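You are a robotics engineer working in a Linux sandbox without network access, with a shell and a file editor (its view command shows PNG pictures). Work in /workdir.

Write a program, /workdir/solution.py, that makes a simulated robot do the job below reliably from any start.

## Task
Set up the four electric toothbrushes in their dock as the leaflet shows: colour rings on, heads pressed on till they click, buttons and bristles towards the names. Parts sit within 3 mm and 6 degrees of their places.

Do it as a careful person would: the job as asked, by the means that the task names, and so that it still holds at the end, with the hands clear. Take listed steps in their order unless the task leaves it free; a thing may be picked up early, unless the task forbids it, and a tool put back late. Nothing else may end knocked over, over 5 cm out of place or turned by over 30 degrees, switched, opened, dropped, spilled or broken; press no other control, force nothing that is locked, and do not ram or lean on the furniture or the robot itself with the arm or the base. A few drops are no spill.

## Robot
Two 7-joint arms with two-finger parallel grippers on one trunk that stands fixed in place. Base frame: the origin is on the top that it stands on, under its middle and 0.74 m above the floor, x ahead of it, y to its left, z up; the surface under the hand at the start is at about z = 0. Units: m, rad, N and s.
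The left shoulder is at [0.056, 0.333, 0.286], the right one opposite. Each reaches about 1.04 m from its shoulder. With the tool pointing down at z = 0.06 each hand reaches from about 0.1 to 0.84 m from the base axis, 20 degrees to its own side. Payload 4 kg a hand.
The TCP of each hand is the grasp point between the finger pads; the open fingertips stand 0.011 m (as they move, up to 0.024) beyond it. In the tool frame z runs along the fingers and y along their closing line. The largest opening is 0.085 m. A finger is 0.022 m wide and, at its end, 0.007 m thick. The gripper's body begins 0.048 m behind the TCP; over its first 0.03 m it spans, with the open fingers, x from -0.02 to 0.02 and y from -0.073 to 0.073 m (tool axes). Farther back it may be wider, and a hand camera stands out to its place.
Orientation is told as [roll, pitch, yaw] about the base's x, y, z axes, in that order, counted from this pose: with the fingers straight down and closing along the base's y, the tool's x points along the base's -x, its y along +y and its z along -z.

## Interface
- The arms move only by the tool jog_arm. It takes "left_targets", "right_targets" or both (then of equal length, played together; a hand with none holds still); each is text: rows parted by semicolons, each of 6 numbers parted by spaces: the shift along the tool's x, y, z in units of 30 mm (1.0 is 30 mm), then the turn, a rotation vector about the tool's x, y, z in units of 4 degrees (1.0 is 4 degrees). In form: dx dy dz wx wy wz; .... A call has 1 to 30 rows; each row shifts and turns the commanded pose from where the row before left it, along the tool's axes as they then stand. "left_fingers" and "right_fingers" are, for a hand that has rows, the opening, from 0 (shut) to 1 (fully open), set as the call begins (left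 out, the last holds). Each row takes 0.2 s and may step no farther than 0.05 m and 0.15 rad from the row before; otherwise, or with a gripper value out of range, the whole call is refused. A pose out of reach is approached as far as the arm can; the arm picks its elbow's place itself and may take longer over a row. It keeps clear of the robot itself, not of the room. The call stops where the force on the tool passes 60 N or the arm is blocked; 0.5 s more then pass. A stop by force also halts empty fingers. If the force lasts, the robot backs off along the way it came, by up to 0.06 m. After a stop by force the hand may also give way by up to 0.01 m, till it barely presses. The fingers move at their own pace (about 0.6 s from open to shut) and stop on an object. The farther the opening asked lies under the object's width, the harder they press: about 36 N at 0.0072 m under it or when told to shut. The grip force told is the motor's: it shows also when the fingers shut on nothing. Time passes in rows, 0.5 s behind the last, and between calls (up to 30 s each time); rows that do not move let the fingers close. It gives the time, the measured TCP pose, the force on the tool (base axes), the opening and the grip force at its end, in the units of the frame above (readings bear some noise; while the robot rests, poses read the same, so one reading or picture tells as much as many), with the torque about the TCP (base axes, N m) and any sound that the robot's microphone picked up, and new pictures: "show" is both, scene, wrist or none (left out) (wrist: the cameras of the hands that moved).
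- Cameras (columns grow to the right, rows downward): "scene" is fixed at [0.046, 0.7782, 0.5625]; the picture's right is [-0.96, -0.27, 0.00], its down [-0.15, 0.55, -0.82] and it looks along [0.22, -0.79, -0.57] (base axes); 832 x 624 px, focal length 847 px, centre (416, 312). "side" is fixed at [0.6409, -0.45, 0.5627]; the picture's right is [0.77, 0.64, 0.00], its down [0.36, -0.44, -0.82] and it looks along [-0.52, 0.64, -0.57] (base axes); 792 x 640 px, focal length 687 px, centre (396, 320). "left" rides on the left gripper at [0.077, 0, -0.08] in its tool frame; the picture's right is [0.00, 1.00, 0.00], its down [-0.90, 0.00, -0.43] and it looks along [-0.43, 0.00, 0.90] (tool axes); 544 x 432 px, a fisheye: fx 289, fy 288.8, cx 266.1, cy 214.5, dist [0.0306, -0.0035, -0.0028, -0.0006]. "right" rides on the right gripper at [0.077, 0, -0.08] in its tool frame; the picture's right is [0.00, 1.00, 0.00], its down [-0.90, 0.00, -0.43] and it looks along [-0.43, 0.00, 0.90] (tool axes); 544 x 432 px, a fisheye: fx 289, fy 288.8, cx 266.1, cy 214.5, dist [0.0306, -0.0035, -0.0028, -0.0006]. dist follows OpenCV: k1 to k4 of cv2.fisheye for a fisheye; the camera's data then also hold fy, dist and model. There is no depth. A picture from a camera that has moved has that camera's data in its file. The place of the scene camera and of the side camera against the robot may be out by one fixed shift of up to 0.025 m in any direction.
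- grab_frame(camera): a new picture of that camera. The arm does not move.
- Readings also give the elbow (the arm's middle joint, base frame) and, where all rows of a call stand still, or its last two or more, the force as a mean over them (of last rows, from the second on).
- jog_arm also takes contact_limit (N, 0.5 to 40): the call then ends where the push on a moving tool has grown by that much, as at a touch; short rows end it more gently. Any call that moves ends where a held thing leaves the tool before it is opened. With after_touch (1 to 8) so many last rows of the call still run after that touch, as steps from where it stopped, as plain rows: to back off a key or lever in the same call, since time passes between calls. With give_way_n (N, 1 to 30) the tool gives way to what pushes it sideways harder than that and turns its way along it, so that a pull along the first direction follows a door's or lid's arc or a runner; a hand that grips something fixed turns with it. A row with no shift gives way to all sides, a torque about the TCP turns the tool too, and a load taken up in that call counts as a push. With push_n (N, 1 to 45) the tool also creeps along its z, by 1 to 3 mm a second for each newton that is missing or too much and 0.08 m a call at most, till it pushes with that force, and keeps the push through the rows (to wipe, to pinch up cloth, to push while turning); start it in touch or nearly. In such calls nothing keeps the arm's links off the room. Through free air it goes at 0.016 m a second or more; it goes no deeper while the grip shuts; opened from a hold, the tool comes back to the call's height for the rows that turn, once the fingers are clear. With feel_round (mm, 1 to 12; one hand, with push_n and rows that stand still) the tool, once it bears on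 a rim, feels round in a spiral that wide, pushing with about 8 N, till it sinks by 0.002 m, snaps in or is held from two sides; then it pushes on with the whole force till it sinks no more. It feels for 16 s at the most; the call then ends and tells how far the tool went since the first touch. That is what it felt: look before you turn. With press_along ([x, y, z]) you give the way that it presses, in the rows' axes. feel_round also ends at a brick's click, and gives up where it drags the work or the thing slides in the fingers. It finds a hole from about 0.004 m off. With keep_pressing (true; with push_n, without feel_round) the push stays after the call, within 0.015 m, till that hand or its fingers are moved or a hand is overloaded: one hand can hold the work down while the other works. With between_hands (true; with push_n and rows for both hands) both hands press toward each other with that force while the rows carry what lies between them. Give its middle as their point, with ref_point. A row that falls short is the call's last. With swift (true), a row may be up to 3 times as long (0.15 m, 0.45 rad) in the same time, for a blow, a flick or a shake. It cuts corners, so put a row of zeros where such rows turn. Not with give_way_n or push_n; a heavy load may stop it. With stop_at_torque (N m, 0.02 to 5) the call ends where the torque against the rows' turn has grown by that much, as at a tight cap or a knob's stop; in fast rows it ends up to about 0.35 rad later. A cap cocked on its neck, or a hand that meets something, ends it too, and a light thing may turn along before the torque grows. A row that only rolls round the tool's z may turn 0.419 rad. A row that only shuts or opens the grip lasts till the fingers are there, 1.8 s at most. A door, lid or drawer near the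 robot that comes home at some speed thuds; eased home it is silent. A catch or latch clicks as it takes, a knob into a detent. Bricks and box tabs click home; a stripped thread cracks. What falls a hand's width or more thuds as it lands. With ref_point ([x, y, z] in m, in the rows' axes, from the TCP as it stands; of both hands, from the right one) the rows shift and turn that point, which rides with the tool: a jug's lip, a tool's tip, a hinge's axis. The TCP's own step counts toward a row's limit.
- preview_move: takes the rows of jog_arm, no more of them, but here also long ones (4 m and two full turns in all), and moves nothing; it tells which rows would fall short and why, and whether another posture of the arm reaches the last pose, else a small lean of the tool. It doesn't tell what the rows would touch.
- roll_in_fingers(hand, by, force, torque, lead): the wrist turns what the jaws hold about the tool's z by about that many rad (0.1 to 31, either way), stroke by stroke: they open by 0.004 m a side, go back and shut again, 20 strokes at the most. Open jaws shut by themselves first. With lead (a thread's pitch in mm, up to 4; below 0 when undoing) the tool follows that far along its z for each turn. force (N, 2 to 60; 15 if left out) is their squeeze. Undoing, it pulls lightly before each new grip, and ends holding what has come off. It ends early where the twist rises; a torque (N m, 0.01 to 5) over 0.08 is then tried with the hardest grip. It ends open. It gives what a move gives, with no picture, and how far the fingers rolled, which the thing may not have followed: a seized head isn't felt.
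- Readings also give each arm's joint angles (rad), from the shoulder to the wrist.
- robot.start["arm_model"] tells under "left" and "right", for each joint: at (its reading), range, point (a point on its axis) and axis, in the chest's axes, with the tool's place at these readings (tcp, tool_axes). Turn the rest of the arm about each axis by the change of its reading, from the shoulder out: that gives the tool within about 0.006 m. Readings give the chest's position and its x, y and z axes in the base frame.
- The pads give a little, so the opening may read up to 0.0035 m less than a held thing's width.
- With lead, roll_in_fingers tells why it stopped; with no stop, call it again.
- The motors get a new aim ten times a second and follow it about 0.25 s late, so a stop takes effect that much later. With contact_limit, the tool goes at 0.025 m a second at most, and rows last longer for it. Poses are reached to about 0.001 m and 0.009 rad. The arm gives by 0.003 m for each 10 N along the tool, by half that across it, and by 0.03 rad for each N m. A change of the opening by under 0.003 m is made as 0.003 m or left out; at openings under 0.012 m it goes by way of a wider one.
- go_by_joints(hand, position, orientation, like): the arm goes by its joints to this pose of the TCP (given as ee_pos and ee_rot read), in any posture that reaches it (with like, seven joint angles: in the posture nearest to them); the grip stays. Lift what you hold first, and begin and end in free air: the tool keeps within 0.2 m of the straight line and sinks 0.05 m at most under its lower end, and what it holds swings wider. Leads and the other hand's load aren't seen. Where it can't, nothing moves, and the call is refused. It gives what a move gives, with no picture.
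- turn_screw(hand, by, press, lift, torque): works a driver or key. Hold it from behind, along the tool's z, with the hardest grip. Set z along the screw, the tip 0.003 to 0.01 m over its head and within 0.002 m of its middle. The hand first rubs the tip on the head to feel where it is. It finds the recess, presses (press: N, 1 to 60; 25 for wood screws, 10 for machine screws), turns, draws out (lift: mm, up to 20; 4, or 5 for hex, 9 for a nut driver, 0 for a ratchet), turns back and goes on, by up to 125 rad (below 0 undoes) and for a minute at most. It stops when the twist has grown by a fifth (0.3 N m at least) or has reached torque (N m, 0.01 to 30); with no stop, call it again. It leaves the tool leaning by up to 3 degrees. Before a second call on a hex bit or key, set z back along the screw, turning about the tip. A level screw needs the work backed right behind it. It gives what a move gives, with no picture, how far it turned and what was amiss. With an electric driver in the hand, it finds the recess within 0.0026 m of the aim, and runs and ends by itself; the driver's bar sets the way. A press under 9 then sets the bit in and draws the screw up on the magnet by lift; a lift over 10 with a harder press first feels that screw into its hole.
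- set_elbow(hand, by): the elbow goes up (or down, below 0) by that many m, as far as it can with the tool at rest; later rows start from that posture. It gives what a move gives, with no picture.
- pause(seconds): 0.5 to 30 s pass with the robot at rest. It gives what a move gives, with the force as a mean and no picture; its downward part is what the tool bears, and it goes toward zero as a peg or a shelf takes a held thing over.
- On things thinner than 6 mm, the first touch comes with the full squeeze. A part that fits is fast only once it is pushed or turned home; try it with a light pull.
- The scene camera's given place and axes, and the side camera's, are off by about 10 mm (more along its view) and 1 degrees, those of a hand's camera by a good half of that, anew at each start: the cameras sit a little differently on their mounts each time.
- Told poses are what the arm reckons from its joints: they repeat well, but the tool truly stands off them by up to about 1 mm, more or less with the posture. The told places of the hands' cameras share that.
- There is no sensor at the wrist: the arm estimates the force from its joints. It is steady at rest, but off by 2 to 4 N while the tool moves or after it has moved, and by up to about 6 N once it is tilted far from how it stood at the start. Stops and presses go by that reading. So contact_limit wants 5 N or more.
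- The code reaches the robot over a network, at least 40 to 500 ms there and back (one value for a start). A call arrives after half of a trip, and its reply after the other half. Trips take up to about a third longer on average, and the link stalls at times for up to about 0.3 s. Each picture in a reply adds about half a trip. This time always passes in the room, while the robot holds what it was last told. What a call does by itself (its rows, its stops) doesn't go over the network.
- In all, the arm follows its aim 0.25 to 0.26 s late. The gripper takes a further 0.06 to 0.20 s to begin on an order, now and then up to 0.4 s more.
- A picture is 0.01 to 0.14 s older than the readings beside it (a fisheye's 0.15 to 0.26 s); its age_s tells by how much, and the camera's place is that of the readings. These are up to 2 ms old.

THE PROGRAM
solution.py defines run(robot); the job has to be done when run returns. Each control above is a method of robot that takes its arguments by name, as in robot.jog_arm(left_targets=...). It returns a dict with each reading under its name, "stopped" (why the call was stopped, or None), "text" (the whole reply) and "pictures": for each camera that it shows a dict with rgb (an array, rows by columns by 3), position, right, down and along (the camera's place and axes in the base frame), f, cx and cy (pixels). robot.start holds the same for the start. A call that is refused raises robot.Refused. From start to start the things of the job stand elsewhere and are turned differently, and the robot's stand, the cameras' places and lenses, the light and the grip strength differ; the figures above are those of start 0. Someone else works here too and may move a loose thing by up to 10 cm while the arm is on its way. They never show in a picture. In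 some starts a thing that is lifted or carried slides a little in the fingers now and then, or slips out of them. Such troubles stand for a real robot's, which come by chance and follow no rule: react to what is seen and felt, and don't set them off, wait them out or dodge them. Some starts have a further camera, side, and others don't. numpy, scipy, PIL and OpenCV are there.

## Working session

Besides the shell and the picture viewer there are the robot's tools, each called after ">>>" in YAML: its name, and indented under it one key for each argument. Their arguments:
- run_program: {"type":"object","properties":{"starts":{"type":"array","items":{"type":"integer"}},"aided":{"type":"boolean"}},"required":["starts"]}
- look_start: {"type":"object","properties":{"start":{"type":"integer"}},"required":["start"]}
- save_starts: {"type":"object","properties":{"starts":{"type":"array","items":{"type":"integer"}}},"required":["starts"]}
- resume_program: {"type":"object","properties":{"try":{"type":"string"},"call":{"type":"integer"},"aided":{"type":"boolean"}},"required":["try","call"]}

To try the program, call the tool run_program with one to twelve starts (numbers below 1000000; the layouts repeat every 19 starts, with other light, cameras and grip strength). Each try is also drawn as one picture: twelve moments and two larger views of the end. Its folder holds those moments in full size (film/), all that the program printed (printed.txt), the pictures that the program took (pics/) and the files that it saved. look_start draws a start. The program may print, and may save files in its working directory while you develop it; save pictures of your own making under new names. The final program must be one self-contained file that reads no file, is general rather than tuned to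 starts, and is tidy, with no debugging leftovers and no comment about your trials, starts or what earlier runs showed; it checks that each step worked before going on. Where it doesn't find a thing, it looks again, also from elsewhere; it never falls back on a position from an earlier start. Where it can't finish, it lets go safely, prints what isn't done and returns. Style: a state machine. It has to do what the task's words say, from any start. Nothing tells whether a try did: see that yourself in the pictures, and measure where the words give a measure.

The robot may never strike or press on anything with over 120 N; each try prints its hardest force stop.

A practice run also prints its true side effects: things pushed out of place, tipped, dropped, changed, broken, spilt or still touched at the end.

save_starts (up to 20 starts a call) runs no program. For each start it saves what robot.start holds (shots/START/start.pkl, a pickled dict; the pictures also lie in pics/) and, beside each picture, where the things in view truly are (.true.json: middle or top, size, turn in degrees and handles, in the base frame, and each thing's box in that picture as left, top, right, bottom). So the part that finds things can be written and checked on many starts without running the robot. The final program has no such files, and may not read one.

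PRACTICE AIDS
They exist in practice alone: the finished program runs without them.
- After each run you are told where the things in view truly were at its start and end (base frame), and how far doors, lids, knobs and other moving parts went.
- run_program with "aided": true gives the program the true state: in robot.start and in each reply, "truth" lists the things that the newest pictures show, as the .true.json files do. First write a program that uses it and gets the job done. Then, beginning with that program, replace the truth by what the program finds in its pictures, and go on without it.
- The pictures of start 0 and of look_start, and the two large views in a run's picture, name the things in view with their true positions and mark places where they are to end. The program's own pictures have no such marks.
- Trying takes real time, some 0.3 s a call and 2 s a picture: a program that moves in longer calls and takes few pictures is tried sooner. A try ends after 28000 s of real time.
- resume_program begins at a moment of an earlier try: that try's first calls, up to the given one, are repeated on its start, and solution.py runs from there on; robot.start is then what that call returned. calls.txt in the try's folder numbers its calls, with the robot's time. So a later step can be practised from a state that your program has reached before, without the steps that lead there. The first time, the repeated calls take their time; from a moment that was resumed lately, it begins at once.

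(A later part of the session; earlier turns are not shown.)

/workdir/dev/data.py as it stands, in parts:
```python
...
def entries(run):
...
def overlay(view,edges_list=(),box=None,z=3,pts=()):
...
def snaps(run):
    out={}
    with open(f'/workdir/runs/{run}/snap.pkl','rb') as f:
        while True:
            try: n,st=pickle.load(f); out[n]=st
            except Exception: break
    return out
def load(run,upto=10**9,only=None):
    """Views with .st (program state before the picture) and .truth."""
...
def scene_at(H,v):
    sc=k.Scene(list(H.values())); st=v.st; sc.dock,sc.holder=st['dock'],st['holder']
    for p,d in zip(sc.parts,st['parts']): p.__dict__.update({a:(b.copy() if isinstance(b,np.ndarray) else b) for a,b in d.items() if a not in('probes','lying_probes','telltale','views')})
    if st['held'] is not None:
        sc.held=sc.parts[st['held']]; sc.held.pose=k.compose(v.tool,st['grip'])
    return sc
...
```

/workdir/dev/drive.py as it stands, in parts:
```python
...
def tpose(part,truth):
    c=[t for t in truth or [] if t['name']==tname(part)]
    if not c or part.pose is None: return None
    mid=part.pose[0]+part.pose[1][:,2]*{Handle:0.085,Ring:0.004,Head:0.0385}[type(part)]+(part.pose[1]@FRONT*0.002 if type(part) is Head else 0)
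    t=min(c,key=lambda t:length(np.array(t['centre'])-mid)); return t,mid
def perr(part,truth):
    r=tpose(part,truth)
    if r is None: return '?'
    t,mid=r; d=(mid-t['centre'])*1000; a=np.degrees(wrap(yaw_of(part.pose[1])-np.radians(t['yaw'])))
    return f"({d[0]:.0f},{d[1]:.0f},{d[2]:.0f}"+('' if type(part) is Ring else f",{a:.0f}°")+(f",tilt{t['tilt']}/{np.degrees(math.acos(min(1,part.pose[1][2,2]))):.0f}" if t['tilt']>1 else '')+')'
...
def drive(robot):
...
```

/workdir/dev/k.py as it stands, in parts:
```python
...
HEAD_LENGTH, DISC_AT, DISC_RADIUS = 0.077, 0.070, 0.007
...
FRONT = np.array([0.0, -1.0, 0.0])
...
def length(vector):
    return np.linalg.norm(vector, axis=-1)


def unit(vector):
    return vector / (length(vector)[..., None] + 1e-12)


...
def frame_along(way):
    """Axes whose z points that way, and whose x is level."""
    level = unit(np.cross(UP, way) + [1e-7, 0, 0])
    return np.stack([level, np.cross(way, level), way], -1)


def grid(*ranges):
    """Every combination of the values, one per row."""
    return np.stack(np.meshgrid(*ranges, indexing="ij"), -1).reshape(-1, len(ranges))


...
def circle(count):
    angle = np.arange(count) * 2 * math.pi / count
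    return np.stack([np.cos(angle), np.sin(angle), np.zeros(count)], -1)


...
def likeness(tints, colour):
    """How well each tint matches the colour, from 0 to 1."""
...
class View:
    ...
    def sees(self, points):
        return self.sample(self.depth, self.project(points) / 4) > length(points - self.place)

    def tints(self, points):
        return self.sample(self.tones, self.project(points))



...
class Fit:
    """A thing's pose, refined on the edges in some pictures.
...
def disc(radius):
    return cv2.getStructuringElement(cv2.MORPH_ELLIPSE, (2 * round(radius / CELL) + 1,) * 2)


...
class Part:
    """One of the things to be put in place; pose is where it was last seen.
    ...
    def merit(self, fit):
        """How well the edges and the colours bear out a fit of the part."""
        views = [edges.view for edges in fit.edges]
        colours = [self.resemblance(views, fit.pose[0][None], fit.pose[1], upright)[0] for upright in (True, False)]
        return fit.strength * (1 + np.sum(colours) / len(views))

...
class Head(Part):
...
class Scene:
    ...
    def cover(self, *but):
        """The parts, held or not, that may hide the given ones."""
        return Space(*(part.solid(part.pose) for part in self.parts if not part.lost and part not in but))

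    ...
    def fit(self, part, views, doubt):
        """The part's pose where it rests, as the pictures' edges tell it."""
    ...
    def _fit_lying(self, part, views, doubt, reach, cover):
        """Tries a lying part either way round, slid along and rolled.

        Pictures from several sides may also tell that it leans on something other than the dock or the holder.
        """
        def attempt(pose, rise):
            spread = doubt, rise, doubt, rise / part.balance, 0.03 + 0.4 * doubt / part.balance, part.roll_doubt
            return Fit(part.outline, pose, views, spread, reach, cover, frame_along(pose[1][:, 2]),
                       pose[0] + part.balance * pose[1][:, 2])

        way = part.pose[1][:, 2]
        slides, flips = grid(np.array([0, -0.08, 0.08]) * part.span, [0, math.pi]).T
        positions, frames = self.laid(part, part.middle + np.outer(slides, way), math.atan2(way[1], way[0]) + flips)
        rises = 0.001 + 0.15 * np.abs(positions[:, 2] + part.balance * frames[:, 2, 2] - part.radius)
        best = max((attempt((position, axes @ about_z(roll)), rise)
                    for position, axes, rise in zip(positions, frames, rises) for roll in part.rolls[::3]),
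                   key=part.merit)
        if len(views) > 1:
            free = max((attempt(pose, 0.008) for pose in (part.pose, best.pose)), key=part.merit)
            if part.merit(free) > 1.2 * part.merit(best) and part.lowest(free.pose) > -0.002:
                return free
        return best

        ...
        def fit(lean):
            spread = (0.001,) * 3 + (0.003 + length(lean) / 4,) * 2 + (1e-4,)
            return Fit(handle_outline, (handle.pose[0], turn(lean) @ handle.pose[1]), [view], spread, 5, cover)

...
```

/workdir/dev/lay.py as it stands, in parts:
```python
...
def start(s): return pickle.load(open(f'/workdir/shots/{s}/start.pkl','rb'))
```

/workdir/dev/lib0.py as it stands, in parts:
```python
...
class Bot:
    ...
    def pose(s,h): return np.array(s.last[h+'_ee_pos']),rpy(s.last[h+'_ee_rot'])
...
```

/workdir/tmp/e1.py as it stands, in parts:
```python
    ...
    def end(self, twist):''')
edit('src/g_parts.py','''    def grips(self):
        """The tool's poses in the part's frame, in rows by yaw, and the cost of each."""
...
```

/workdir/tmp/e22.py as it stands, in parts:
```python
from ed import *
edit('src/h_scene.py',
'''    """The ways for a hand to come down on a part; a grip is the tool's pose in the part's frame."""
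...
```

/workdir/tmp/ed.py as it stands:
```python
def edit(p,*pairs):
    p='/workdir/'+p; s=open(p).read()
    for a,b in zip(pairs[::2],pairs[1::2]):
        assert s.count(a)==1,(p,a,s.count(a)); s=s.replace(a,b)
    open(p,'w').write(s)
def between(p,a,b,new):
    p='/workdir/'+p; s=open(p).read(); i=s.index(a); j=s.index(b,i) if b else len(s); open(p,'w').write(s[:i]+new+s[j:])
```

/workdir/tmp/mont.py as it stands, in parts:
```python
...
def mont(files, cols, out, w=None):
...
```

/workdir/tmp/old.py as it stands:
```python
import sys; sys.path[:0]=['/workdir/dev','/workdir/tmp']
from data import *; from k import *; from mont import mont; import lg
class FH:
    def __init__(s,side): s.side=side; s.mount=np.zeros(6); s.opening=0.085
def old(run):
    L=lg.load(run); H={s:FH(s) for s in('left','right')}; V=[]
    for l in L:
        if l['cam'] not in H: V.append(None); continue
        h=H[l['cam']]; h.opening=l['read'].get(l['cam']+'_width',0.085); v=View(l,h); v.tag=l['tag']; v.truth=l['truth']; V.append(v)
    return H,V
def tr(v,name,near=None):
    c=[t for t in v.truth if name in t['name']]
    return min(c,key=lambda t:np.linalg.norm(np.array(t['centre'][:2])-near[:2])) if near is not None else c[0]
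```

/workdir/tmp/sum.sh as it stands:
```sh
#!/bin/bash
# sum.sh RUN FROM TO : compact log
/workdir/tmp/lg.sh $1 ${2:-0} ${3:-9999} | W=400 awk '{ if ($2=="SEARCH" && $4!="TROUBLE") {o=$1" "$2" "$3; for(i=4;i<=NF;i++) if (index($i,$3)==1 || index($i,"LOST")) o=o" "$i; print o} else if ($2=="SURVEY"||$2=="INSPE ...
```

```bash
cd /workdir/tmp && export OPENBLAS_NUM_THREADS=1 && cat x3.py; sed -n 1,76p ../dev/data.py; cat ../src/e_fit.py | sed -n 95,243p
```

```text
"""overlay of measured parts: x3.py RUN:part:n ..."""
from old import *
ims=[]; cache={}
for arg in sys.argv[1:]:
    run,i,n=arg.split(':'); i,n=int(i),int(n)
    if run not in cache: cache={run:load(run,only={int(a.split(':')[2]) for a in sys.argv[1:]})}
    H,V=cache[run]
    for v in V:
        if v.n==n:
            sc=scene_at(H,v); p=sc.parts[i]; f=sc.fit(p,[v],0.004); print(v.n,f.count,f.shown,(f.change*1000).round(1))
            c=v.project(p.middle).clip(30,400).astype(int); w=int(np.clip((0.02 if 4<=i<8 else 0.09 if i<4 or not p.upright else 0.035)*289/length(v.place-p.middle),20,110)); box=(max(c[0]-w,0),max(c[1]-w,0),c[0]+w,c[1]+w)
            z=max(2,round(150/w)); im=np.vstack([overlay(v,[],box,z),overlay(v,f.edges,box,z)]); cv2.putText(im,str(v.n),(5,15),0,0.5,(0,255,255),1); ims.append(cv2.resize(im,(260,520)))
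mont(ims,6,'/workdir/tmp/a.png')
import pickle,glob,os,sys,cv2,numpy as np
import k
from lay import truth as shot_truth
class FakeRobot:
    class Refused(Exception): pass
def entries(run):
    out=[]
    with open(f'/workdir/runs/{run}/tap.pkl','rb') as f:
        while True:
            try: out.append(pickle.load(f))
            except Exception: break
    files=sorted(glob.glob(f'/workdir/runs/{run}/pics/*.png'),key=lambda f:int(os.path.basename(f).split('_')[0])); by={}
    for f in files: by.setdefault(os.path.basename(f).split('_')[1][:-4],[]).append(f)
    for n,name,kw,o in out:
        if isinstance(o,dict):
            for c,p in o.get('pictures',{}).items():
                p['file']=by[c].pop(0) if by.get(c) else None
                if os.path.exists(f'/workdir/runs/{run}/re/{n}_{c}.png'): p['file']=f'/workdir/runs/{run}/re/{n}_{c}.png'
    return out
def withrgb(o):
    o=dict(o); o['pictures']={c:dict(p,rgb=cv2.imread(p['file'])[:,:,::-1].copy()) for c,p in o.get('pictures',{}).items() if c in('left','right') and p['file']}; return o
def views(run,upto=10**9,only=None):
    E=entries(run); r=FakeRobot(); r.start=withrgb(E[0][3]); H={s:k.Hand(r,s) for s in('left','right')}; V=[]
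    for n,name,kw,o in E[1:]:
        if n>upto: break
        if not isinstance(o,dict) or 'left_ee_pos' not in o: continue
        o=withrgb(o) if only is None or n in only else dict(o,pictures={})
        for h in H.values(): h.note(o)
        for s,h in H.items():
            if s in o['pictures']:
                v=h.view; v.n=n; v.reply=o; v.robot=[l for g in H.values() for l in g.chain.links(g.joints)[:4 if g is h else 6]]; V.append(v)
    return H,V
def layout(run): return int(run.split('start')[1])%19
SURVEYS=sorted([os.path.basename(d) for d in glob.glob('/workdir/runs/00[78]_*')],key=layout)
def pose_of(t,foot=0.0): return np.array([*t['centre'][:2],foot]),k.about_z(np.radians(t['yaw']))
def overlay(view,edges_list=(),box=None,z=3,pts=()):
    if box is None:
        px=np.concatenate([e.pixels for e in edges_list]+[np.zeros((0,2))]+list(pts)); 
        if not len(px): px=view.centre[None]
        lo=np.maximum(px.min(0)-12,0).astype(int); hi=np.minimum(px.max(0)+12,view.size).astype(int); box=(*lo,*hi)
    x0,y0,x1,y1=box; im=cv2.resize(view.rgb[y0:y1,x0:x1,::-1],None,fx=z,fy=z,interpolation=cv2.INTER_CUBIC)
    def dot(p,c): cv2.circle(im,tuple((((p-[x0,y0])+0.5)*z*16-8).astype(int).tolist()),16,c,-1,cv2.LINE_AA,4)
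    for e in edges_list:
        for p,o,f in zip(e.pixels,e.offset,e.found): dot(p,(0,255,0) if f and abs(o)<0.8 else (0,0,255))
    for P in pts:
        for p in P: dot(p,(255,255,0))
    return im
def robot_space(v):
    sp=k.Space()
    for l in v.robot: sp.add_capsule(*l)
    sp.add_capsule([0,0,0.09],[-0.17,0,0.8],0.018); sp.add_capsule([0,0,0.01],[0,0,0.02],0.045); sp.add_box([-0.0175,0,0.075],np.eye(3),[0.0925,0.03,0.025])
    return sp
def err(p,p0,sym=360):
    if p is None: return 'NONE'
    a=(np.degrees(k.yaw_of(p[1])-k.yaw_of(p0[1]))+sym/2)%sym-sym/2
    return f'({(p[0][0]-p0[0][0])*1000:.1f},{(p[0][1]-p0[0][1])*1000:.1f},{a:.1f})'
def snaps(run):
    out={}
    with open(f'/workdir/runs/{run}/snap.pkl','rb') as f:
        while True:
            try: n,st=pickle.load(f); out[n]=st
            except Exception: break
    return out
def load(run,upto=10**9,only=None):
    """Views with .st (program state before the picture) and .truth."""
    H,V=views(run,upto,only); S=snaps(run); V=[v for v in V if v.n in S]
    for v in V:
        v.st=S[v.n]; v.truth=v.reply.get('truth'); v.arms=k.Space()
        for l in v.robot: v.arms.add_capsule(*l)
        v.screen(k.Space(v.arms,k.camera_mast()))
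    for s,h in H.items():
        m=V[-1].st['mount'][s]
        if isinstance(m,tuple): h.mount=m
    if not isinstance(m,tuple): recal(H,[v for v in V if v.st['state']=='SURVEY'][:12])
    for v in V: v.screen(k.Space(v.arms,k.camera_mast()))
    return H,V

    spread tells how far the first guess may be off: shifts and turns along the frame's axes, about the pivot.
    """

    def __init__(self, outline, pose, views, spread, reach=4.0, cover=None, frame=np.eye(3), pivot=None):
        position, axes = pose
        pivot = position if pivot is None else pivot
        gone = np.zeros(6)
        self.pose = pose
        for reach in np.geomspace(reach, 1.5, 5):
            edges = [Edges(view, outline, self.pose, reach, cover) for view in views]
            found = np.concatenate([e.found for e in edges])
            columns = np.concatenate([e.pose_columns(pivot + frame @ gone[:3], frame) for e in edges])
            offsets = np.concatenate([e.offset for e in edges])
            step, information = solve(columns[found], offsets[found], np.array(spread), gone, 0.4 * reach)
            gone += step
            spin = turn(frame @ gone[3:])
            self.pose = pivot + frame @ gone[:3] + spin @ (position - pivot), spin @ axes
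        self.agrees = found & (np.abs(offsets - columns @ step) < 0.8)
        self.count = int(self.agrees.sum())
        self.strength = np.concatenate([e.weights() for e in edges])[self.agrees].sum()
        self.shown = len(found)
        self.support = self.count / max(self.shown, 1)
        self.doubt = np.sqrt(np.diag(np.linalg.inv(information)))
        self.edges, self.change = edges, gone


def sight_fingers(views):
    """Finds how a camera is shifted on its hand, from where its pictures show the open fingertips."""
    view = copy.copy(views[0])
    view.light = np.median([each.light for each in views], 0)
    tips, axes = compose(view.tool, (OPEN_TIP, np.eye(3)))
    guesses = grid(*[np.linspace(-0.018, 0.018, 7)] * 3)
    fits = [Fit(finger_outline, (view.tool[0] + axes @ guess, axes), [view], (0.008,) * 3 + (0.012,) * 3, 9, None,
                axes, tips + axes @ guess) for guess in guesses]
    best = np.argmax([fit.strength for fit in fits])
    view.hand.mount = view.hand.mount[0] - guesses[best] - fits[best].change[:3], view.hand.mount[1]


def calibrate(views, outline, pose, reach):
    """Finds how the cameras are turned about the fingertips, and the pose of a thing that they show on the table."""
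    hands = list({view.hand.side: view.hand for view in views}.values())
    spread = np.array([0.02, 0.02, 0.0005, 0.001, 0.001, 0.1] + [0.012] * 3 * len(hands))
    for reach in np.geomspace(reach, 1.5, 7):
        columns, offsets = [], []
        for view in views:
            edges = Edges(view, outline, pose, reach, None)
            mount = -edges.pose_columns(*compose(view.tool, (OPEN_TIP, np.eye(3))))[:, 3:]
            block = [edges.pose_columns(pose[0], np.eye(3))] + [mount * (hand is view.hand) for hand in hands]
            columns.append(np.hstack(block)[edges.found])
            offsets.append(edges.offset[edges.found])
        gone = np.concatenate([[0, 0, pose[0][2], *turn_of(pose[1] @ about_z(-yaw_of(pose[1])))[:2], 0]]
                              + [turn_of(hand.mount[1]) for hand in hands])
        step, _ = solve(np.concatenate(columns) / 3, np.concatenate(offsets) / 3, spread, gone, 0.4 * reach / 3)
        pose = pose[0] + step[:3], turn(step[3:6]) @ pose[1]
        for hand, change in zip(hands, step[6:].reshape(-1, 3)):
            hand.mount = hand.mount[0], turn(change) @ hand.mount[1]
    return pose


def finger_outline(eye):
    """The end and the far side of each open finger's pad."""
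    corners = [np.array([-0.0114, side * 0.043, 0.0105]) for side in (1, -1)]
    ends = [line(eye, corner + (0.004, 0, 0), corner + (0.017, 0, 0), UP, -1, 10) for corner in corners]
    sides = [line(eye, corner - 0.005 * UP, corner - 0.02 * UP, (-1, 0, 0), -1, 10) for corner in corners]
    return np.concatenate(ends + sides)


def dock_outline(eye):
    parts = [rim(eye, dot, 0.0047, count=12) for dot in DOTS]
    for top in SOCKETS + UP * (RIM_TOP - DOCK_TOP):
        parts += [rim(eye, top, 0.0186, 1), rim(eye, top, 0.0142, -1)]
    return np.concatenate(parts)


def slab_outline(eye, half, corner, height, shade=1):
    """The silhouette of a flat block with rounded corners."""
    spokes = np.concatenate([circle(24), np.repeat(circle(4), 14, 0)]).round(9)
    slide = np.where(spokes == 0, np.append(np.zeros(24), np.tile(np.linspace(-1, 1, 14), 4))[:, None], np.sign(spokes))
    points = slide * [half[0] - corner, half[1] - corner, 0] + corner * spokes
    points[:, 2] = np.where(((eye - points) * spokes).sum(-1) > 0, 0.3 * height, 0.9 * height)
    return crease(eye, points, np.cross(UP, spokes), spokes, shade)


def dock_body_outline(eye):
    return slab_outline(eye, DOCK_HALF, 0.027, DOCK_TOP)


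def handle_outline(eye):
    return np.concatenate([flanks(eye, HANDLE_PROFILE, np.arange(0.006, 0.137, 0.004)),
                           flanks(eye, ((0, 0.002), (1, 0.002)), np.linspace(0.155, 0.167, 6)),
                           rim(eye, UP * 0.001, 0.0133, facing=-UP),
                           rim(eye, UP * SHOULDER, 0.009, count=24),
                           rim(eye, UP * NECK_TOP, 0.0046, count=12)])


def panel_outline(eye):
    """The edges of the grey panel and the button on a handle's front."""
    spokes = apply(about_z(np.linspace(-PANEL_ANGLE, PANEL_ANGLE, 8)), FRONT)
    around = np.cross(UP, spokes)
    heights = np.linspace(PANEL_FOOT + 0.004, PANEL_TOP - 0.004, 14)
    edges = [crease(eye, 0.0136 * spokes[i] + np.outer(heights, UP), UP, around[i], 0) for i in (0, -1)]
    edges += [crease(eye, 0.0136 * spokes[1:-1] + UP * z, around[1:-1], UP, 0) for z in (PANEL_FOOT, PANEL_TOP)]
    table = np.concatenate(edges + [rim(eye, BUTTON, BUTTON_RADIUS, count=10, facing=FRONT)])
    sight = eye - table[:, :3]
    ahead = (unit(table[:, :2]) * sight[:, :2]).sum(1)
    return table[(ahead > 0.2 * length(sight)) & (ahead > np.sqrt(0.7 * length(sight)) * length(sight[:, :2]))]


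def ring_outline(eye):
    """A ring's silhouette and the edge of its hole; from near by, the edges that its bright top has as well."""
    spokes = circle(28)
    near = spokes @ eye > RING_OUTER

    def edge(radius, height, where, shade=0):
        return crease(eye, radius * spokes + height * UP, np.cross(UP, spokes), spokes, shade)[where]

    edges = [edge(RING_OUTER, RING_HEIGHT, ~near), edge(RING_INNER, RING_HEIGHT, near), edge(RING_OUTER, 0, near),
             edge(RING_INNER, RING_HEIGHT, ~near, -1),
             flanks(eye, ((0, RING_OUTER), (1, RING_OUTER)), np.linspace(0.002, 0.006, 3))]
    if length(eye) < 0.16:
        through = length(RING_INNER * spokes[:, :2] + eye[:2] * RING_HEIGHT / eye[2]) < RING_INNER - 0.001
        edges += [edge(RING_OUTER, RING_HEIGHT, spokes @ eye > 0.6 * length(eye[:2]), 1), edge(RING_INNER, 0, through)]
    return np.concatenate(edges)


def head_outline(eye):
    """The stem, and the disc with its tuft of bristles, which may hide some of the stem."""
    disc, axes = UP * DISC_AT, frame_along(FRONT)
    stem = np.concatenate([flanks(eye, HEAD_PROFILE, np.arange(0.002, 0.056, 0.003)),
                           rim(eye, UP * 0.0005, 0.007, facing=-UP)])
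    stem = stem[from_segment(disc + 0.004 * FRONT, stem[:, :3], eye) > DISC_RADIUS]
    sides = flanks((eye - disc) @ axes, TUFT_PROFILE, np.array([-0.0005, 0.001, 0.0025, 0.0055, 0.007, 0.0085, 0.01]))
    return np.concatenate([stem, np.column_stack([disc + sides[:, :3] @ axes.T, sides[:, 3:6] @ axes.T, sides[:, 6]]),
                           rim(eye, disc - 0.003 * FRONT, 0.0062, count=20, facing=-FRONT),
                           rim(eye, disc + 0.0035 * FRONT, DISC_RADIUS, count=20, facing=FRONT),
                           rim(eye, disc + 0.011 * FRONT, 0.006, count=20, facing=FRONT)])


def holder_outline(eye):
    return slab_outline(eye, HOLDER_HALF, 0.018, HOLDER_TOP)


def leaflet_outline(eye):
    """The leaflet's frame lies in the middle of its lower edge."""
    slope = np.array([0, LEAFLET_DEPTH, LEAFLET_TOP])
    corner = np.array([LEAFLET_HALF, 0, 0.002])
    sides = [line(eye, corner * (side, 1, 1), corner * (side, 1, 1) + 0.5 * slope, (side, 0, 0), 1) for side in (1, -1)]
    return np.concatenate(sides + [line(eye, corner * (-1, 1, 1), corner, FRONT, 1, count=40)])
```

```bash
cd /workdir/tmp && export OPENBLAS_NUM_THREADS=1 && cat > a6.py <<'E'
from old import *
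import k
run='029_start96'; H,V=load(run,only={190,192,195}); V=[v for v in V if v.n in(190,192,195)]
sc=scene_at(H,V[-1]); p=sc.parts[2]; start=p.pose
om=k.Part.merit
def m(s,f):
    r=om(s,f); print('  flip' if f.pose[1][:,2]@start[1][:,2]<0 else '  same',round(r),round(f.strength),f.count,f.shown,(1000*(f.pose[0]+0.069*f.pose[1][:,2]-p.middle)).round()); return r
k.Part.merit=m
f=sc.fit(p,V,0.002)
g=Fit(p.outline,start,V,(0.002,0.001,0.002,0.01,0.04,1e-4),3,sc.cover(p),frame_along(start[1][:,2]),p.middle)
ims=[overlay(v,[e],(0,0,544,432),1) for F in (g,f) for v,e in zip(V,F.edges)]
mont(ims,3,'/workdir/tmp/a.png')
E
python3 a6.py
```

```text
  same 724 398 178 190 [-1.  2.  1.]
  flip 614 297 139 236 [ 1. -2.  1.]
  same 635 295 128 202 [ 4. -7.  0.]
  flip 782 328 147 254 [  6. -10.   1.]
  same 614 354 164 178 [-5.  8.  0.]
  flip 521 286 131 223 [-5.  8.  0.]
  same 727 400 179 190 [-1.  2.  1.]
  flip 791 339 154 253 [  6. -10.   1.]
  flip 791 339 154 253 [  6. -10.   1.]
  flip 782 328 147 254 [  6. -10.   1.]
```

View /workdir/tmp/a.png

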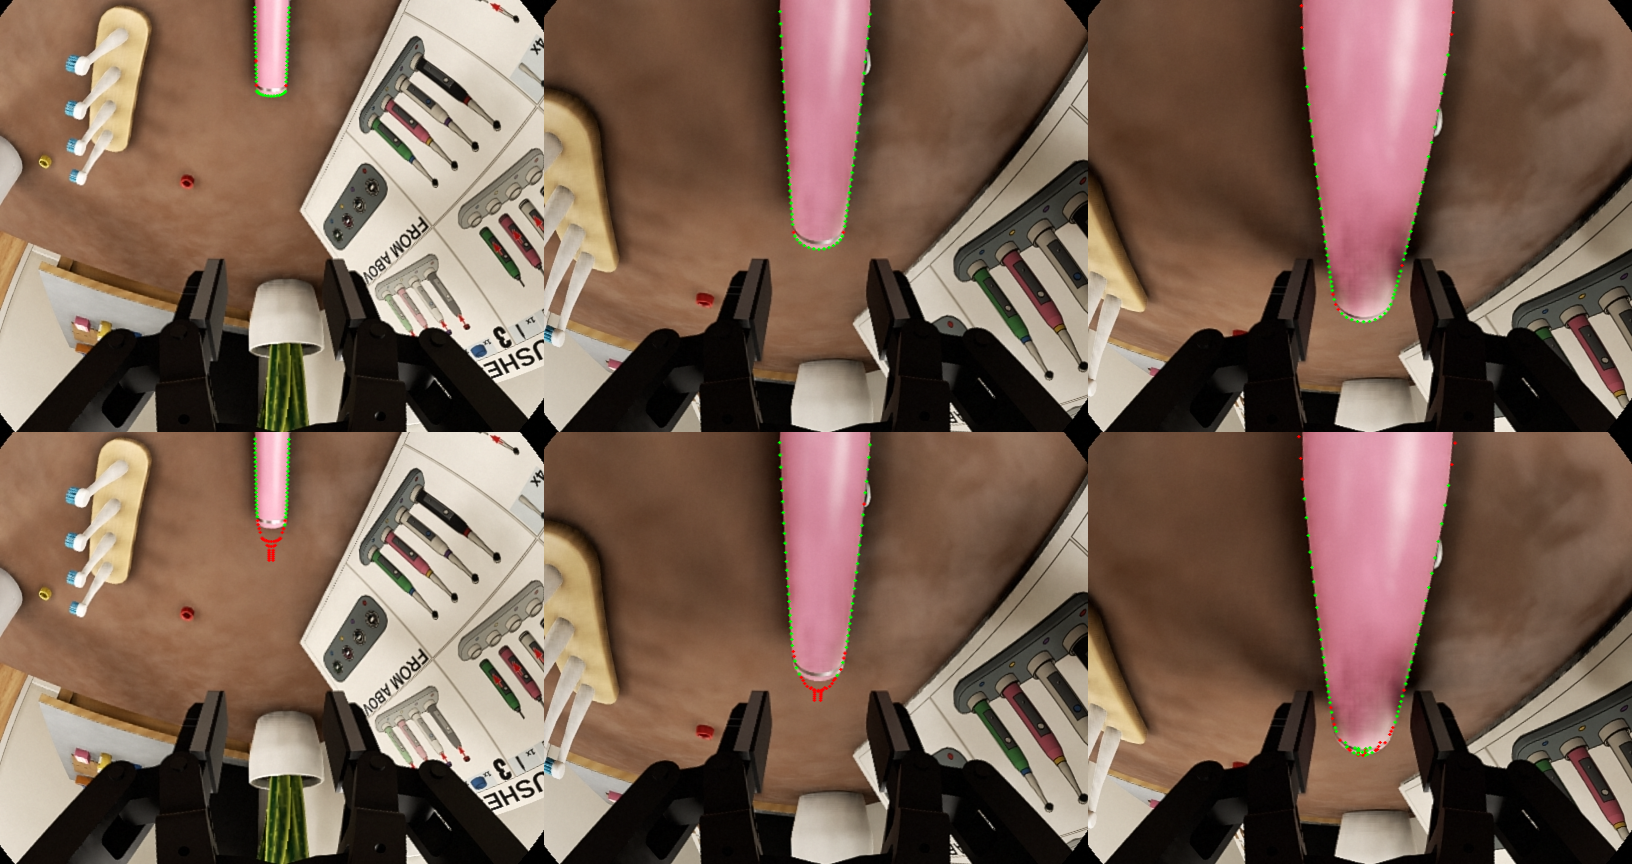

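```bash
cd /workdir/tmp && export OPENBLAS_NUM_THREADS=1 && cat > e23.py <<'E'
from ed import *
edit('src/g_parts.py',"return fit.strength * (1 + np.sum(colours) / len(views))","return fit.strength * math.sqrt(fit.support) * (1 + np.sum(colours) / len(views))")
edit('src/h_scene.py','''        """Tries a lying part either way round, slid along and rolled.
''','''        """Tries a lying part slid along and rolled, and either way round unless it is well known.
''',"grid(np.array([0, -0.08, 0.08]) * part.span, [0, math.pi]).T","grid(np.array([0, -0.08, 0.08]) * part.span, [0, math.pi] if doubt > 0.003 else [0]).T")
E
python3 e23.py && cd .. && cat src/*.py > dev/k.py && cd tmp && W=170 ./sum.sh 029_start100 0 700 | cut -c1-250; sed -n '/^#55[0-9]-/,/^#56[5-9]-/p' ../runs/029_start100/log.txt | cut -c1-150; cat y4.py
```

```text
#0-24 SURVEY -; #24-29 INSPECT Ha0; #29-31 INSPECT Ha0; #31-33 INSPECT Ha1; #33-33 Ha0 left c5.5 p45 ; gap 1.1; REL (1,1,-0,-0°)
#56-56 Ha1 right c2.0 p15 ; gap -1.2; REL (1,-1,-1,-2°)
#81-81 Ha3 right c2.3 p45 ; gap 0.8; REL (3,-1,-1,1°)
#104-104 Ha2 left c6.9 p45 ; gap 1.2; REL (-0,0,-1,-0°)
#133-136 INSPECT Ha0; #136-136 Ri0 right c5.3 p30 ; gap 1.1; REL (2,-1,-1)
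#161-161 Ri1 right c1.0 p15 ; gap 0.6; REL (1,-0,-1)
#191-191 Ri2 right c2.5 p30 ; gap 0.9; REL (1,-1,-1)
#220-220 Ri3 right c1.3 p15 ; gap 1.1; REL (1,-1,-1)
#244-244 He0 left c5.2 p15 ; gap 9.2; PRESS True; REL (-2,0,-2,-1°)
#279-279 He1 left c3.9 p15 ; #294-295 INSERT He1 TROUBLE the head of the white brush has left the fingers
#297-302 SEARCH He1 He1(1,2,3,-18°
#302-302 He1 left c6.4 p44L ASIDE; gap -0.7; REL (-39,-16,32,-178°,tilt86/0)
#324-350 SEARCH He1 He1(0,0,1,-0°,
#350-350 He1 left c4.5 p42L ASIDE; gap -1.3; REL (-1,-1,1,-2°)
#376-381 SEARCH He1 He1(0,0,0,-1°)
#381-381 He1 left c2.1 p15 ; gap 13.0; PRESS True; REL (-0,1,-1,-0°)
#412-412 He2 left c3.0 p0 ; #425-428 INSERT He2 TROUBLE the head of the pink brush has left the fingers
#430-435 SEARCH He2
#435-435 He3 left c0.8 p0 ; gap 14.0; PRESS True; REL (-0,1,-2,0°,tilt2/0)
#468-468 He2 right c2.6 p1L ASIDE; gap -0.5; REL (5,1,3,-5°,tilt93/89)
#492-497 SEARCH He2
#497-497 He2 left c4.3 p44L ASIDE; gap 0.8; REL (-12,-36,32,-173°,tilt86/0)
#529-557 SEARCH He2
#557-557 He2 right c3.7 p34L ASIDE; #557-563 GRASP He2 TROUBLE the head of the pink brush is not as it was
#565-565 He2 left c4.1 p32L ASIDE; gap -0.4; REL (1,-0,1,-2°)
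#591-599 SEARCH He2
#599-599 He2 left c1.8 p0 ; gap 13.6; PRESS True; REL (0,0,-3,1°)
#631-634 VERIFY He2; 
#557-557 CHOOSE He2 right cost 3.7 pitch 34L rise 0.20 aside True [1s cpu0.8]
   #561 measure He2 True (0,-2,-2,1°,tilt86/88) d0.0
   #563 measure He2 True (1,-7,1,-97°,tilt86/87) d0.0
#557-563 GRASP He2 TROUBLE the head of the pink brush is not as it was
#563-565 RECOVER He2  [4s cpu0.0]
#565-565 CHOOSE He2 left cost 4.1 pitch 32L rise 0.20 aside True [1s cpu0.8]
"""search benchmark on episodes: y4.py lo hi [pattern] [v]"""
from ep import *
import time
lo,hi=int(sys.argv[1]),int(sys.argv[2]); pat=sys.argv[3] if len(sys.argv)>3 else '*'; ims=[]; tot=np.zeros((3,3),int); T=0
for e in episodes(pat):
    if not lo<=e['i']<hi: continue
    sc,p,W=build(e); t=e['t']; c=np.array(t['centre']); last=p.pose; o=f"{e['tag']} {drive.short(p)} z{c[2]*1000:.0f} t{t['tilt']}"; bad=False
    vis=lambda v:(v.past(sc.cover(p,sc.parts[p.slot])).sees(c[None]+0.008*UP)[0] and length(v.place-c)<0.6)
    first=next((j for j,v in enumerate(W) if vis(v)),None)
    if first is None: continue
    oc=sc._candidates; rec=[]
    def cand(*a,**kw):
        r=oc(*a,**kw); rec.extend(r); return r
    sc._candidates=cand
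    for j in range(first,min(len(W),first+3)):
        rec.clear(); p.lost=True; p.pose=last; p.doubted=[]; t0=time.time(); s=sc.locate(p,W[:j+1],sc.spots(W[:j+1])); T=max(T,time.time()-t0)
        if p.lost: o+=' | LOST'; tot[j-first,1]+=1; bad=True; continue
        mid=p.pose[0]+p.pose[1][:,2]*[0.085,0.004,0.0385][e['i']//4]
        cs=[np.array(x['centre']) for v in W[j:j+1]+W for x in v.truth if x['name']==t['name'] and abs(x['tilt']-t['tilt'])<45]; d=min((mid-x for x in cs),key=length)*1000
        ok=length(d)<8 and (t['tilt']%180<30)==p.upright; tot[j-first,0 if ok else 2]+=1; bad|=(not ok) or s<0.36
        o+=f" | {'' if ok else 'X'}{d.round().astype(int)} t{np.degrees(math.acos(min(1,p.pose[1][2,2]))):.0f} s{s:.2f}"
        if (not ok) or (len(sys.argv)>5 and j==first+1 and not p.upright):
            v=min(W[:j+1],key=lambda v:length(v.place-p.middle)+(0 if v.sees(p.middle[None]+0.01*UP)[0] else 1)); im,to=crop(v,p.middle,[0.12,0.04,0.06][e['i']//4])
            for q in to(p.pose[0]+p.outline((v.place-p.pose[0])@p.pose[1])[:,:3]@p.pose[1].T): cv2.circle(im,tuple(np.clip(q,-9,999).round().astype(int).tolist()),0,(0,160,0),-1)
            cv2.putText(im,e['tag']+f' {j} s{s:.2f}',(3,14),0,0.45,(0,255,255) if ok else (0,0,255),1); ims.append(im)
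    if (bad and len(sys.argv)<5) or sys.argv[4:5]==['v']: print(o.replace('0.','.'),flush=True)
print('ok/lost/wrong by views',tot.tolist(),f'slowest {T:.1f}s')
if ims: mont(ims,8,'a.png')
```

```bash
cd /workdir/tmp && export OPENBLAS_NUM_THREADS=1 && cat > a5.py <<'E'
from old import *
run=sys.argv[1]; side=sys.argv[2]; S=snaps(run)
for n,nm,kw,o in entries(run):
    if any(a<=n<=b for a,b in eval(sys.argv[3])) and isinstance(o,dict) and side+'_ee_pos' in o:
        P=np.array(o[side+'_ee_pos'])
        h=sorted([t for t in o.get('truth') or [] if sys.argv[4] in t['name']],key=lambda t:length(t['centre']-P))
        f=lambda t:(np.array(t[0]['centre'])*1000,t[0]['yaw'],t[0]['tilt']) if t else ''
        print(n,nm[:3],(P*1000).round(1),np.degrees(o[side+'_ee_rot']).round(),round(o[side+'_width']*1000,1),np.array(o[side+'_force']).round(),*f(h),'PIC' if o.get('pictures') else '',[l for l in o['text'].splitlines() if l.startswith('heard')] or '')
E
python3 a5.py 029_start100 left "[(310,324),(369,376),(522,529),(585,591)]" fresh | cut -c1-150; grep -n "held" ../runs/029_start100/log.txt | awk -F'#' '($2+0>310&&$2+0<324)||($2+0>360&&$2+0<376)||($2+0>510&&$2+0<529)||($2+0>575&&$2+0<591)'
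```

```text
310 jog [242.1   9.9  39.7] [   1.  -43. -163.] 32.0 [ 1.  1. -0.] [255.  14.  15.] -74.0 104  
311 jog [242.3   9.9  40. ] [   1.  -42. -164.] 32.0 [ 2.  1. -0.] [255.  14.  15.] -74.0 104 PIC 
312 jog [243.7  10.3  40. ] [   1.  -44. -163.] 32.0 [ 2.  1. -1.] [255.  14.  15.] -74.0 104  
313 jog [243.6  10.5  39.7] [   1.  -44. -163.] 12.8 [ 2.  1. -1.] [255.  14.  15.] -73.0 104  
314 jog [243.8  10.2  64.7] [   1.  -44. -163.] 12.8 [ 0.  1. -4.] [256.  14.  40.] -73.0 104  
315 jog [242.9  10.5 228.4] [   1.  -44. -163.] 12.8 [ 1. -2. -4.] [255.  14. 203.] -73.0 104 PIC 
316 go_ [339.1 -95.7 234.3] [-1. 55. 27.] 12.8 [ 0.  2. -3.] [ 319. -106.  251.] 119.0 5  
317 jog [339.2 -95.6 234.5] [-1. 55. 27.] 12.8 [ 0.  2. -3.] [ 319. -106.  251.] 119.0 5 PIC 
319 jog [339.2 -96.5  58.6] [-0. 55. 25.] 12.8 [ 0. -1. -0.] [ 318. -107.   75.] 116.0 5 PIC 
320 jog [338.8 -97.7  54.1] [-0. 55. 23.] 12.8 [-0. -1. -0.] [ 318. -107.   70.] 115.0 5  
321 jog [339.3 -96.8  23. ] [-0. 55. 23.] 12.8 [-0. -0. -0.] [ 318. -107.   39.] 115.0 5  
322 jog [339.3 -96.9  22.9] [-0. 55. 23.] 32.4 [-0. -1. -2.] [336. -90.  35.] 118.0 31  
323 jog [339.4 -97.2  42.9] [-1. 55. 23.] 32.4 [ 0.  0. -2.] [359. -88.  17.] 117.0 71  
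324 jog [338.5 -96.6 117.8] [-1. 55. 23.] 32.4 [ 0.  0. -4.] [357. -90.   7.] 112.0 86 PIC 
369 jog [356.3  22.7 239.6] [   1.   45. -115.] 14.0 [-2.  1.  0.] [366.  40. 255.] 157.0 2 PIC 
371 jog [356.1  25.1  61.3] [   3.   44. -119.] 14.0 [-1.  0.  0.] [367.  42.  77.] 151.0 0 PIC 
372 jog [356.   25.3  56.3] [   3.   44. -119.] 14.0 [-0.  0.  2.] [367.  43.  71.] 151.0 0  
373 jog [356.   25.6  25.6] [   3.   44. -119.] 14.0 [0. 2. 0.] [367.  43.  41.] 151.0 0  
374 jog [356.1  25.6  25.5] [   3.   44. -119.] 31.7 [ 1.  1. -0.] [367.  43.  38.] 152.0 0  
375 jog [355.9  25.6  45.7] [   3.   44. -119.] 31.7 [0. 2. 0.] [367.  43.  38.] 152.0 0  
376 jog [355.8  25.8 120.7] [   3.   44. -119.] 31.7 [-0.  1.  0.] [367.  43.  38.] 152.0 0 PIC 
522 jog [ 322.8 -111.3  236.6] [ -1. -45. -99.] 12.8 [ 1. -0. -1.] [ 319. -130.  248.] 172.0 4 PIC 
524 jog [ 324.  -111.8   61.8] [ -1. -43. -99.] 12.8 [-1. -2.  1.] [ 320. -131.   72.] 172.0 6 PIC 
525 jog [ 323.9 -112.    57.5] [ -1. -43. -99.] 12.8 [-1. -2. -1.] [ 320. -131.   68.] 172.0 6  
526 jog [ 323.9 -110.6   28.4] [ -1. -44. -99.] 12.8 [2. 0. 0.] [ 320. -130.   39.] 172.0 5  
527 jog [ 323.9 -110.6   28.3] [ -1. -44. -99.] 31.7 [2. 0. 0.] [331. -88.   9.] 165.0 83  
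528 jog [ 323.8 -110.8   48.8] [ -1. -44. -99.] 31.7 [-0.  0. -4.] [332. -96.   7.] 162.0 86  
529 jog [ 324.4 -110.4  123.4] [ -0. -44. -99.] 31.7 [-2. -1. -1.] [332. -96.   7.] 162.0 86 PIC 
586 jog [371.1  24.4  56.9] [   2.   55. -127.] 14.0 [-2.  2.  1.] [385.  41.  76.] 144.0 1 PIC 
587 jog [370.9  24.5  53.6] [   2.   55. -128.] 14.0 [-1.  2.  2.] [385.  41.  73.] 143.0 1  
588 jog [370.3  24.5  23.6] [   2.   55. -128.] 14.0 [-1.  1.  4.] [384.  41.  43.] 143.0 1  
589 jog [370.3  24.6  23.5] [   2.   55. -128.] 31.7 [-1.  1.  3.] [385.  42.  38.] 145.0 0  
590 jog [369.8  24.9  43.7] [   2.   55. -128.] 31.7 [0. 2. 0.] [385.  42.  38.] 145.0 0  
591 jog [370.4  24.7 118.6] [   1.   55. -129.] 31.7 [-2.  2. -1.] [385.  42.  38.] 145.0 0 PIC 
130:   #315 held (-3,-1,-0,177°,tilt104/99) grip [-8.4  0.4 31.7]
133:   #317 held (-0,0,-2,177°,tilt5/0) grip [-7.6  0.1 30.8]
134:   #319 held (1,1,-2,180°,tilt5/0) grip [-7.1  0.2 30.3]
143:   #365 held (-7,-2,-2,-3°,tilt87/89) grip [-7.6 -0.1 34.7]
146:   #369 held (-0,0,-5,-1°,tilt2/2) grip [-5.9 -0.1 32.6]
147:   #371 held (-0,0,-4,-1°) grip [-5.1 -0.2 31.7]
205:   #515 held (-1,-1,-2,179°,tilt93/89) grip [ 5.7  0.  32.6]
208:   #522 held (-0,-1,0,177°,tilt4/1) grip [ 5.8 -0.3 32.1]
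209:   #524 held (-0,-1,1,177°,tilt6/1) grip [ 5.8 -0.4 32.2]
223:   #580 held (-2,-6,-2,5°,tilt86/88) grip [-7.9 -0.1 30.8]
226:   #584 held (2,0,-5,-1°,tilt2/1) grip [-6.9 -0.3 30.5]
227:   #586 held (1,1,-5,0°) grip [-7.1 -0.1 30.4]
```

```bash
cd /workdir/tmp && export OPENBLAS_NUM_THREADS=1 && sed -n 1,60p ../src/d_view.py | grep -n "bristle\|def likeness" -A3 | head -30; cat > a7.py <<'E'
"""roll of lying heads, as measured on the approach pictures"""
from old import *
import k,drive
np.set_printoptions(precision=1,suppress=True,linewidth=200)
om=k.Part.merit
def facing(self,fit):
    position,axes=fit.pose; disc=position+DISC_AT*axes[:,2]; a=0
    for e in fit.edges:
        v=e.view; way=unit(v.place-disc)@axes@FRONT
        pts=disc+(axes@FRONT)*(0.011 if way>0 else -0.003)+0.003*circle(6)@frame_along(axes@FRONT).T
        a+=abs(way)*np.sign(way)*(np.clip(2*likeness(v.tints(pts),'bristle').mean(),0,1)*2-1)*v.sees(disc[None])[0]
    return om(self,fit)*(1+0.3*a/len(fit.edges))
for run in sys.argv[1:]:
    S=snaps(run); ns=[n for n,st in S.items() if st['state'] in('GRASP','SWEEP') and st['held'] is None and st['part']>=8 and st['parts'][st['part']]['pose'][1][2,2]<0.5]
    if not ns: continue
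    H,V=load(run,only=set(ns)); V=[v for v in V if v.n in ns]
    for j,v in enumerate(V):
        if j and V[j-1].n>v.n-4 and (j<2 or V[j-2].n<v.n-6):
            o=f'{run} {v.n}'
            for m in (om,facing):
                k.Head.merit=m; sc=scene_at(H,v); p=sc.parts[v.st['part']]; p.pose=sc.fit(p,V[j-1:j+1],0.004).pose
                t=drive.tpose(p,v.truth)[0]; o+=f" | {drive.perr(p,v.truth)} front z {(p.pose[1]@FRONT)[2]:.1f}"
            print(o,flush=True)
E
python3 a7.py 029_start100 028_start77 028_start78 028_start79 028_start80
```

```text
17:    "bristle": (158, 22, 0.17, 9, -0.9, 9),
18-}
19-# Weights under which the change in tint from a handle's body to its grey panel sums to more than 1.
20-PANEL_STEPS = {"black": (0, 0, 2.4), "white": (0, 0, -5.9), "pink": (-7.8, -2.9, 0), "green": (5.3, 4.8, 0)}
--
28:def likeness(tints, colour):
29-    """How well each tint matches the colour, from 0 to 1."""
30-    hue, leeway, palest, fullest, darkest, lightest = COLOURS[colour]
31-    red, blue, light = np.moveaxis(tints, -1, 0)
029_start100 308 | (-3,-1,0,1°,tilt104/102) front z 1.0 | (-2,-1,-2,178°,tilt104/100) front z -1.0
029_start100 358 | (-0,0,0,-15°,tilt86/87) front z -1.0 | (-0,0,0,-15°,tilt86/87) front z -1.0
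029_start100 476 | (1,-0,-1,-178°,tilt93/91) front z -1.0 | (7,-1,2,-1°,tilt93/89) front z 1.0
029_start100 508 | (-1,0,-1,180°,tilt93/89) front z -1.0 | (-0,-0,1,4°,tilt93/89) front z 1.0
029_start100 563 | (0,-2,0,0°,tilt86/88) front z -1.0 | (0,-2,0,0°,tilt86/88) front z -1.0
029_start100 573 | (0,-7,-0,-91°,tilt86/86) front z 0.0 | (-2,-7,-2,5°,tilt86/86) front z -1.0
028_start77 450 | (0,0,1,115°,tilt90/90) front z 0.3 | (0,0,1,115°,tilt90/90) front z 0.3
028_start77 464 | (-1,-1,0,20°,tilt90/88) front z -1.0 | (-1,-1,0,20°,tilt90/88) front z -1.0
028_start77 478 | (1,-0,1,83°,tilt90/91) front z -0.2 | (-0,-0,-0,16°,tilt90/89) front z -1.0
028_start77 492 | (-1,-0,1,91°,tilt90/89) front z -0.1 | (-1,-0,1,91°,tilt90/89) front z -0.1
028_start77 516 | (-0,0,1,90°,tilt90/90) front z -0.1 | (-0,0,1,90°,tilt90/90) front z -0.1
028_start77 540 | (-1,-0,1,92°,tilt90/89) front z -0.0 | (-1,-0,1,92°,tilt90/89) front z -0.0
028_start77 564 | (-0,-0,1,91°,tilt90/90) front z -0.1 | (-0,-0,1,91°,tilt90/90) front z -0.1
028_start77 588 | (-1,2,0,94°,tilt90/88) front z 0.0 | (-1,2,0,94°,tilt90/88) front z 0.0
028_start77 612 | (0,-0,1,92°,tilt90/91) front z -0.0 | (0,-0,1,92°,tilt90/91) front z -0.0
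028_start78 567 | (4,-3,0,96°,tilt90/86) front z 0.0 | (4,-3,0,96°,tilt90/86) front z 0.0
028_start79 486 | (5,-2,1,-95°,tilt90/87) front z 0.0 | (5,-2,1,-95°,tilt90/87) front z 0.0
028_start80 477 | (-0,-0,-2,-159°,tilt103/97) front z -0.0 | (-0,-0,-2,-159°,tilt103/97) front z -0.0
```

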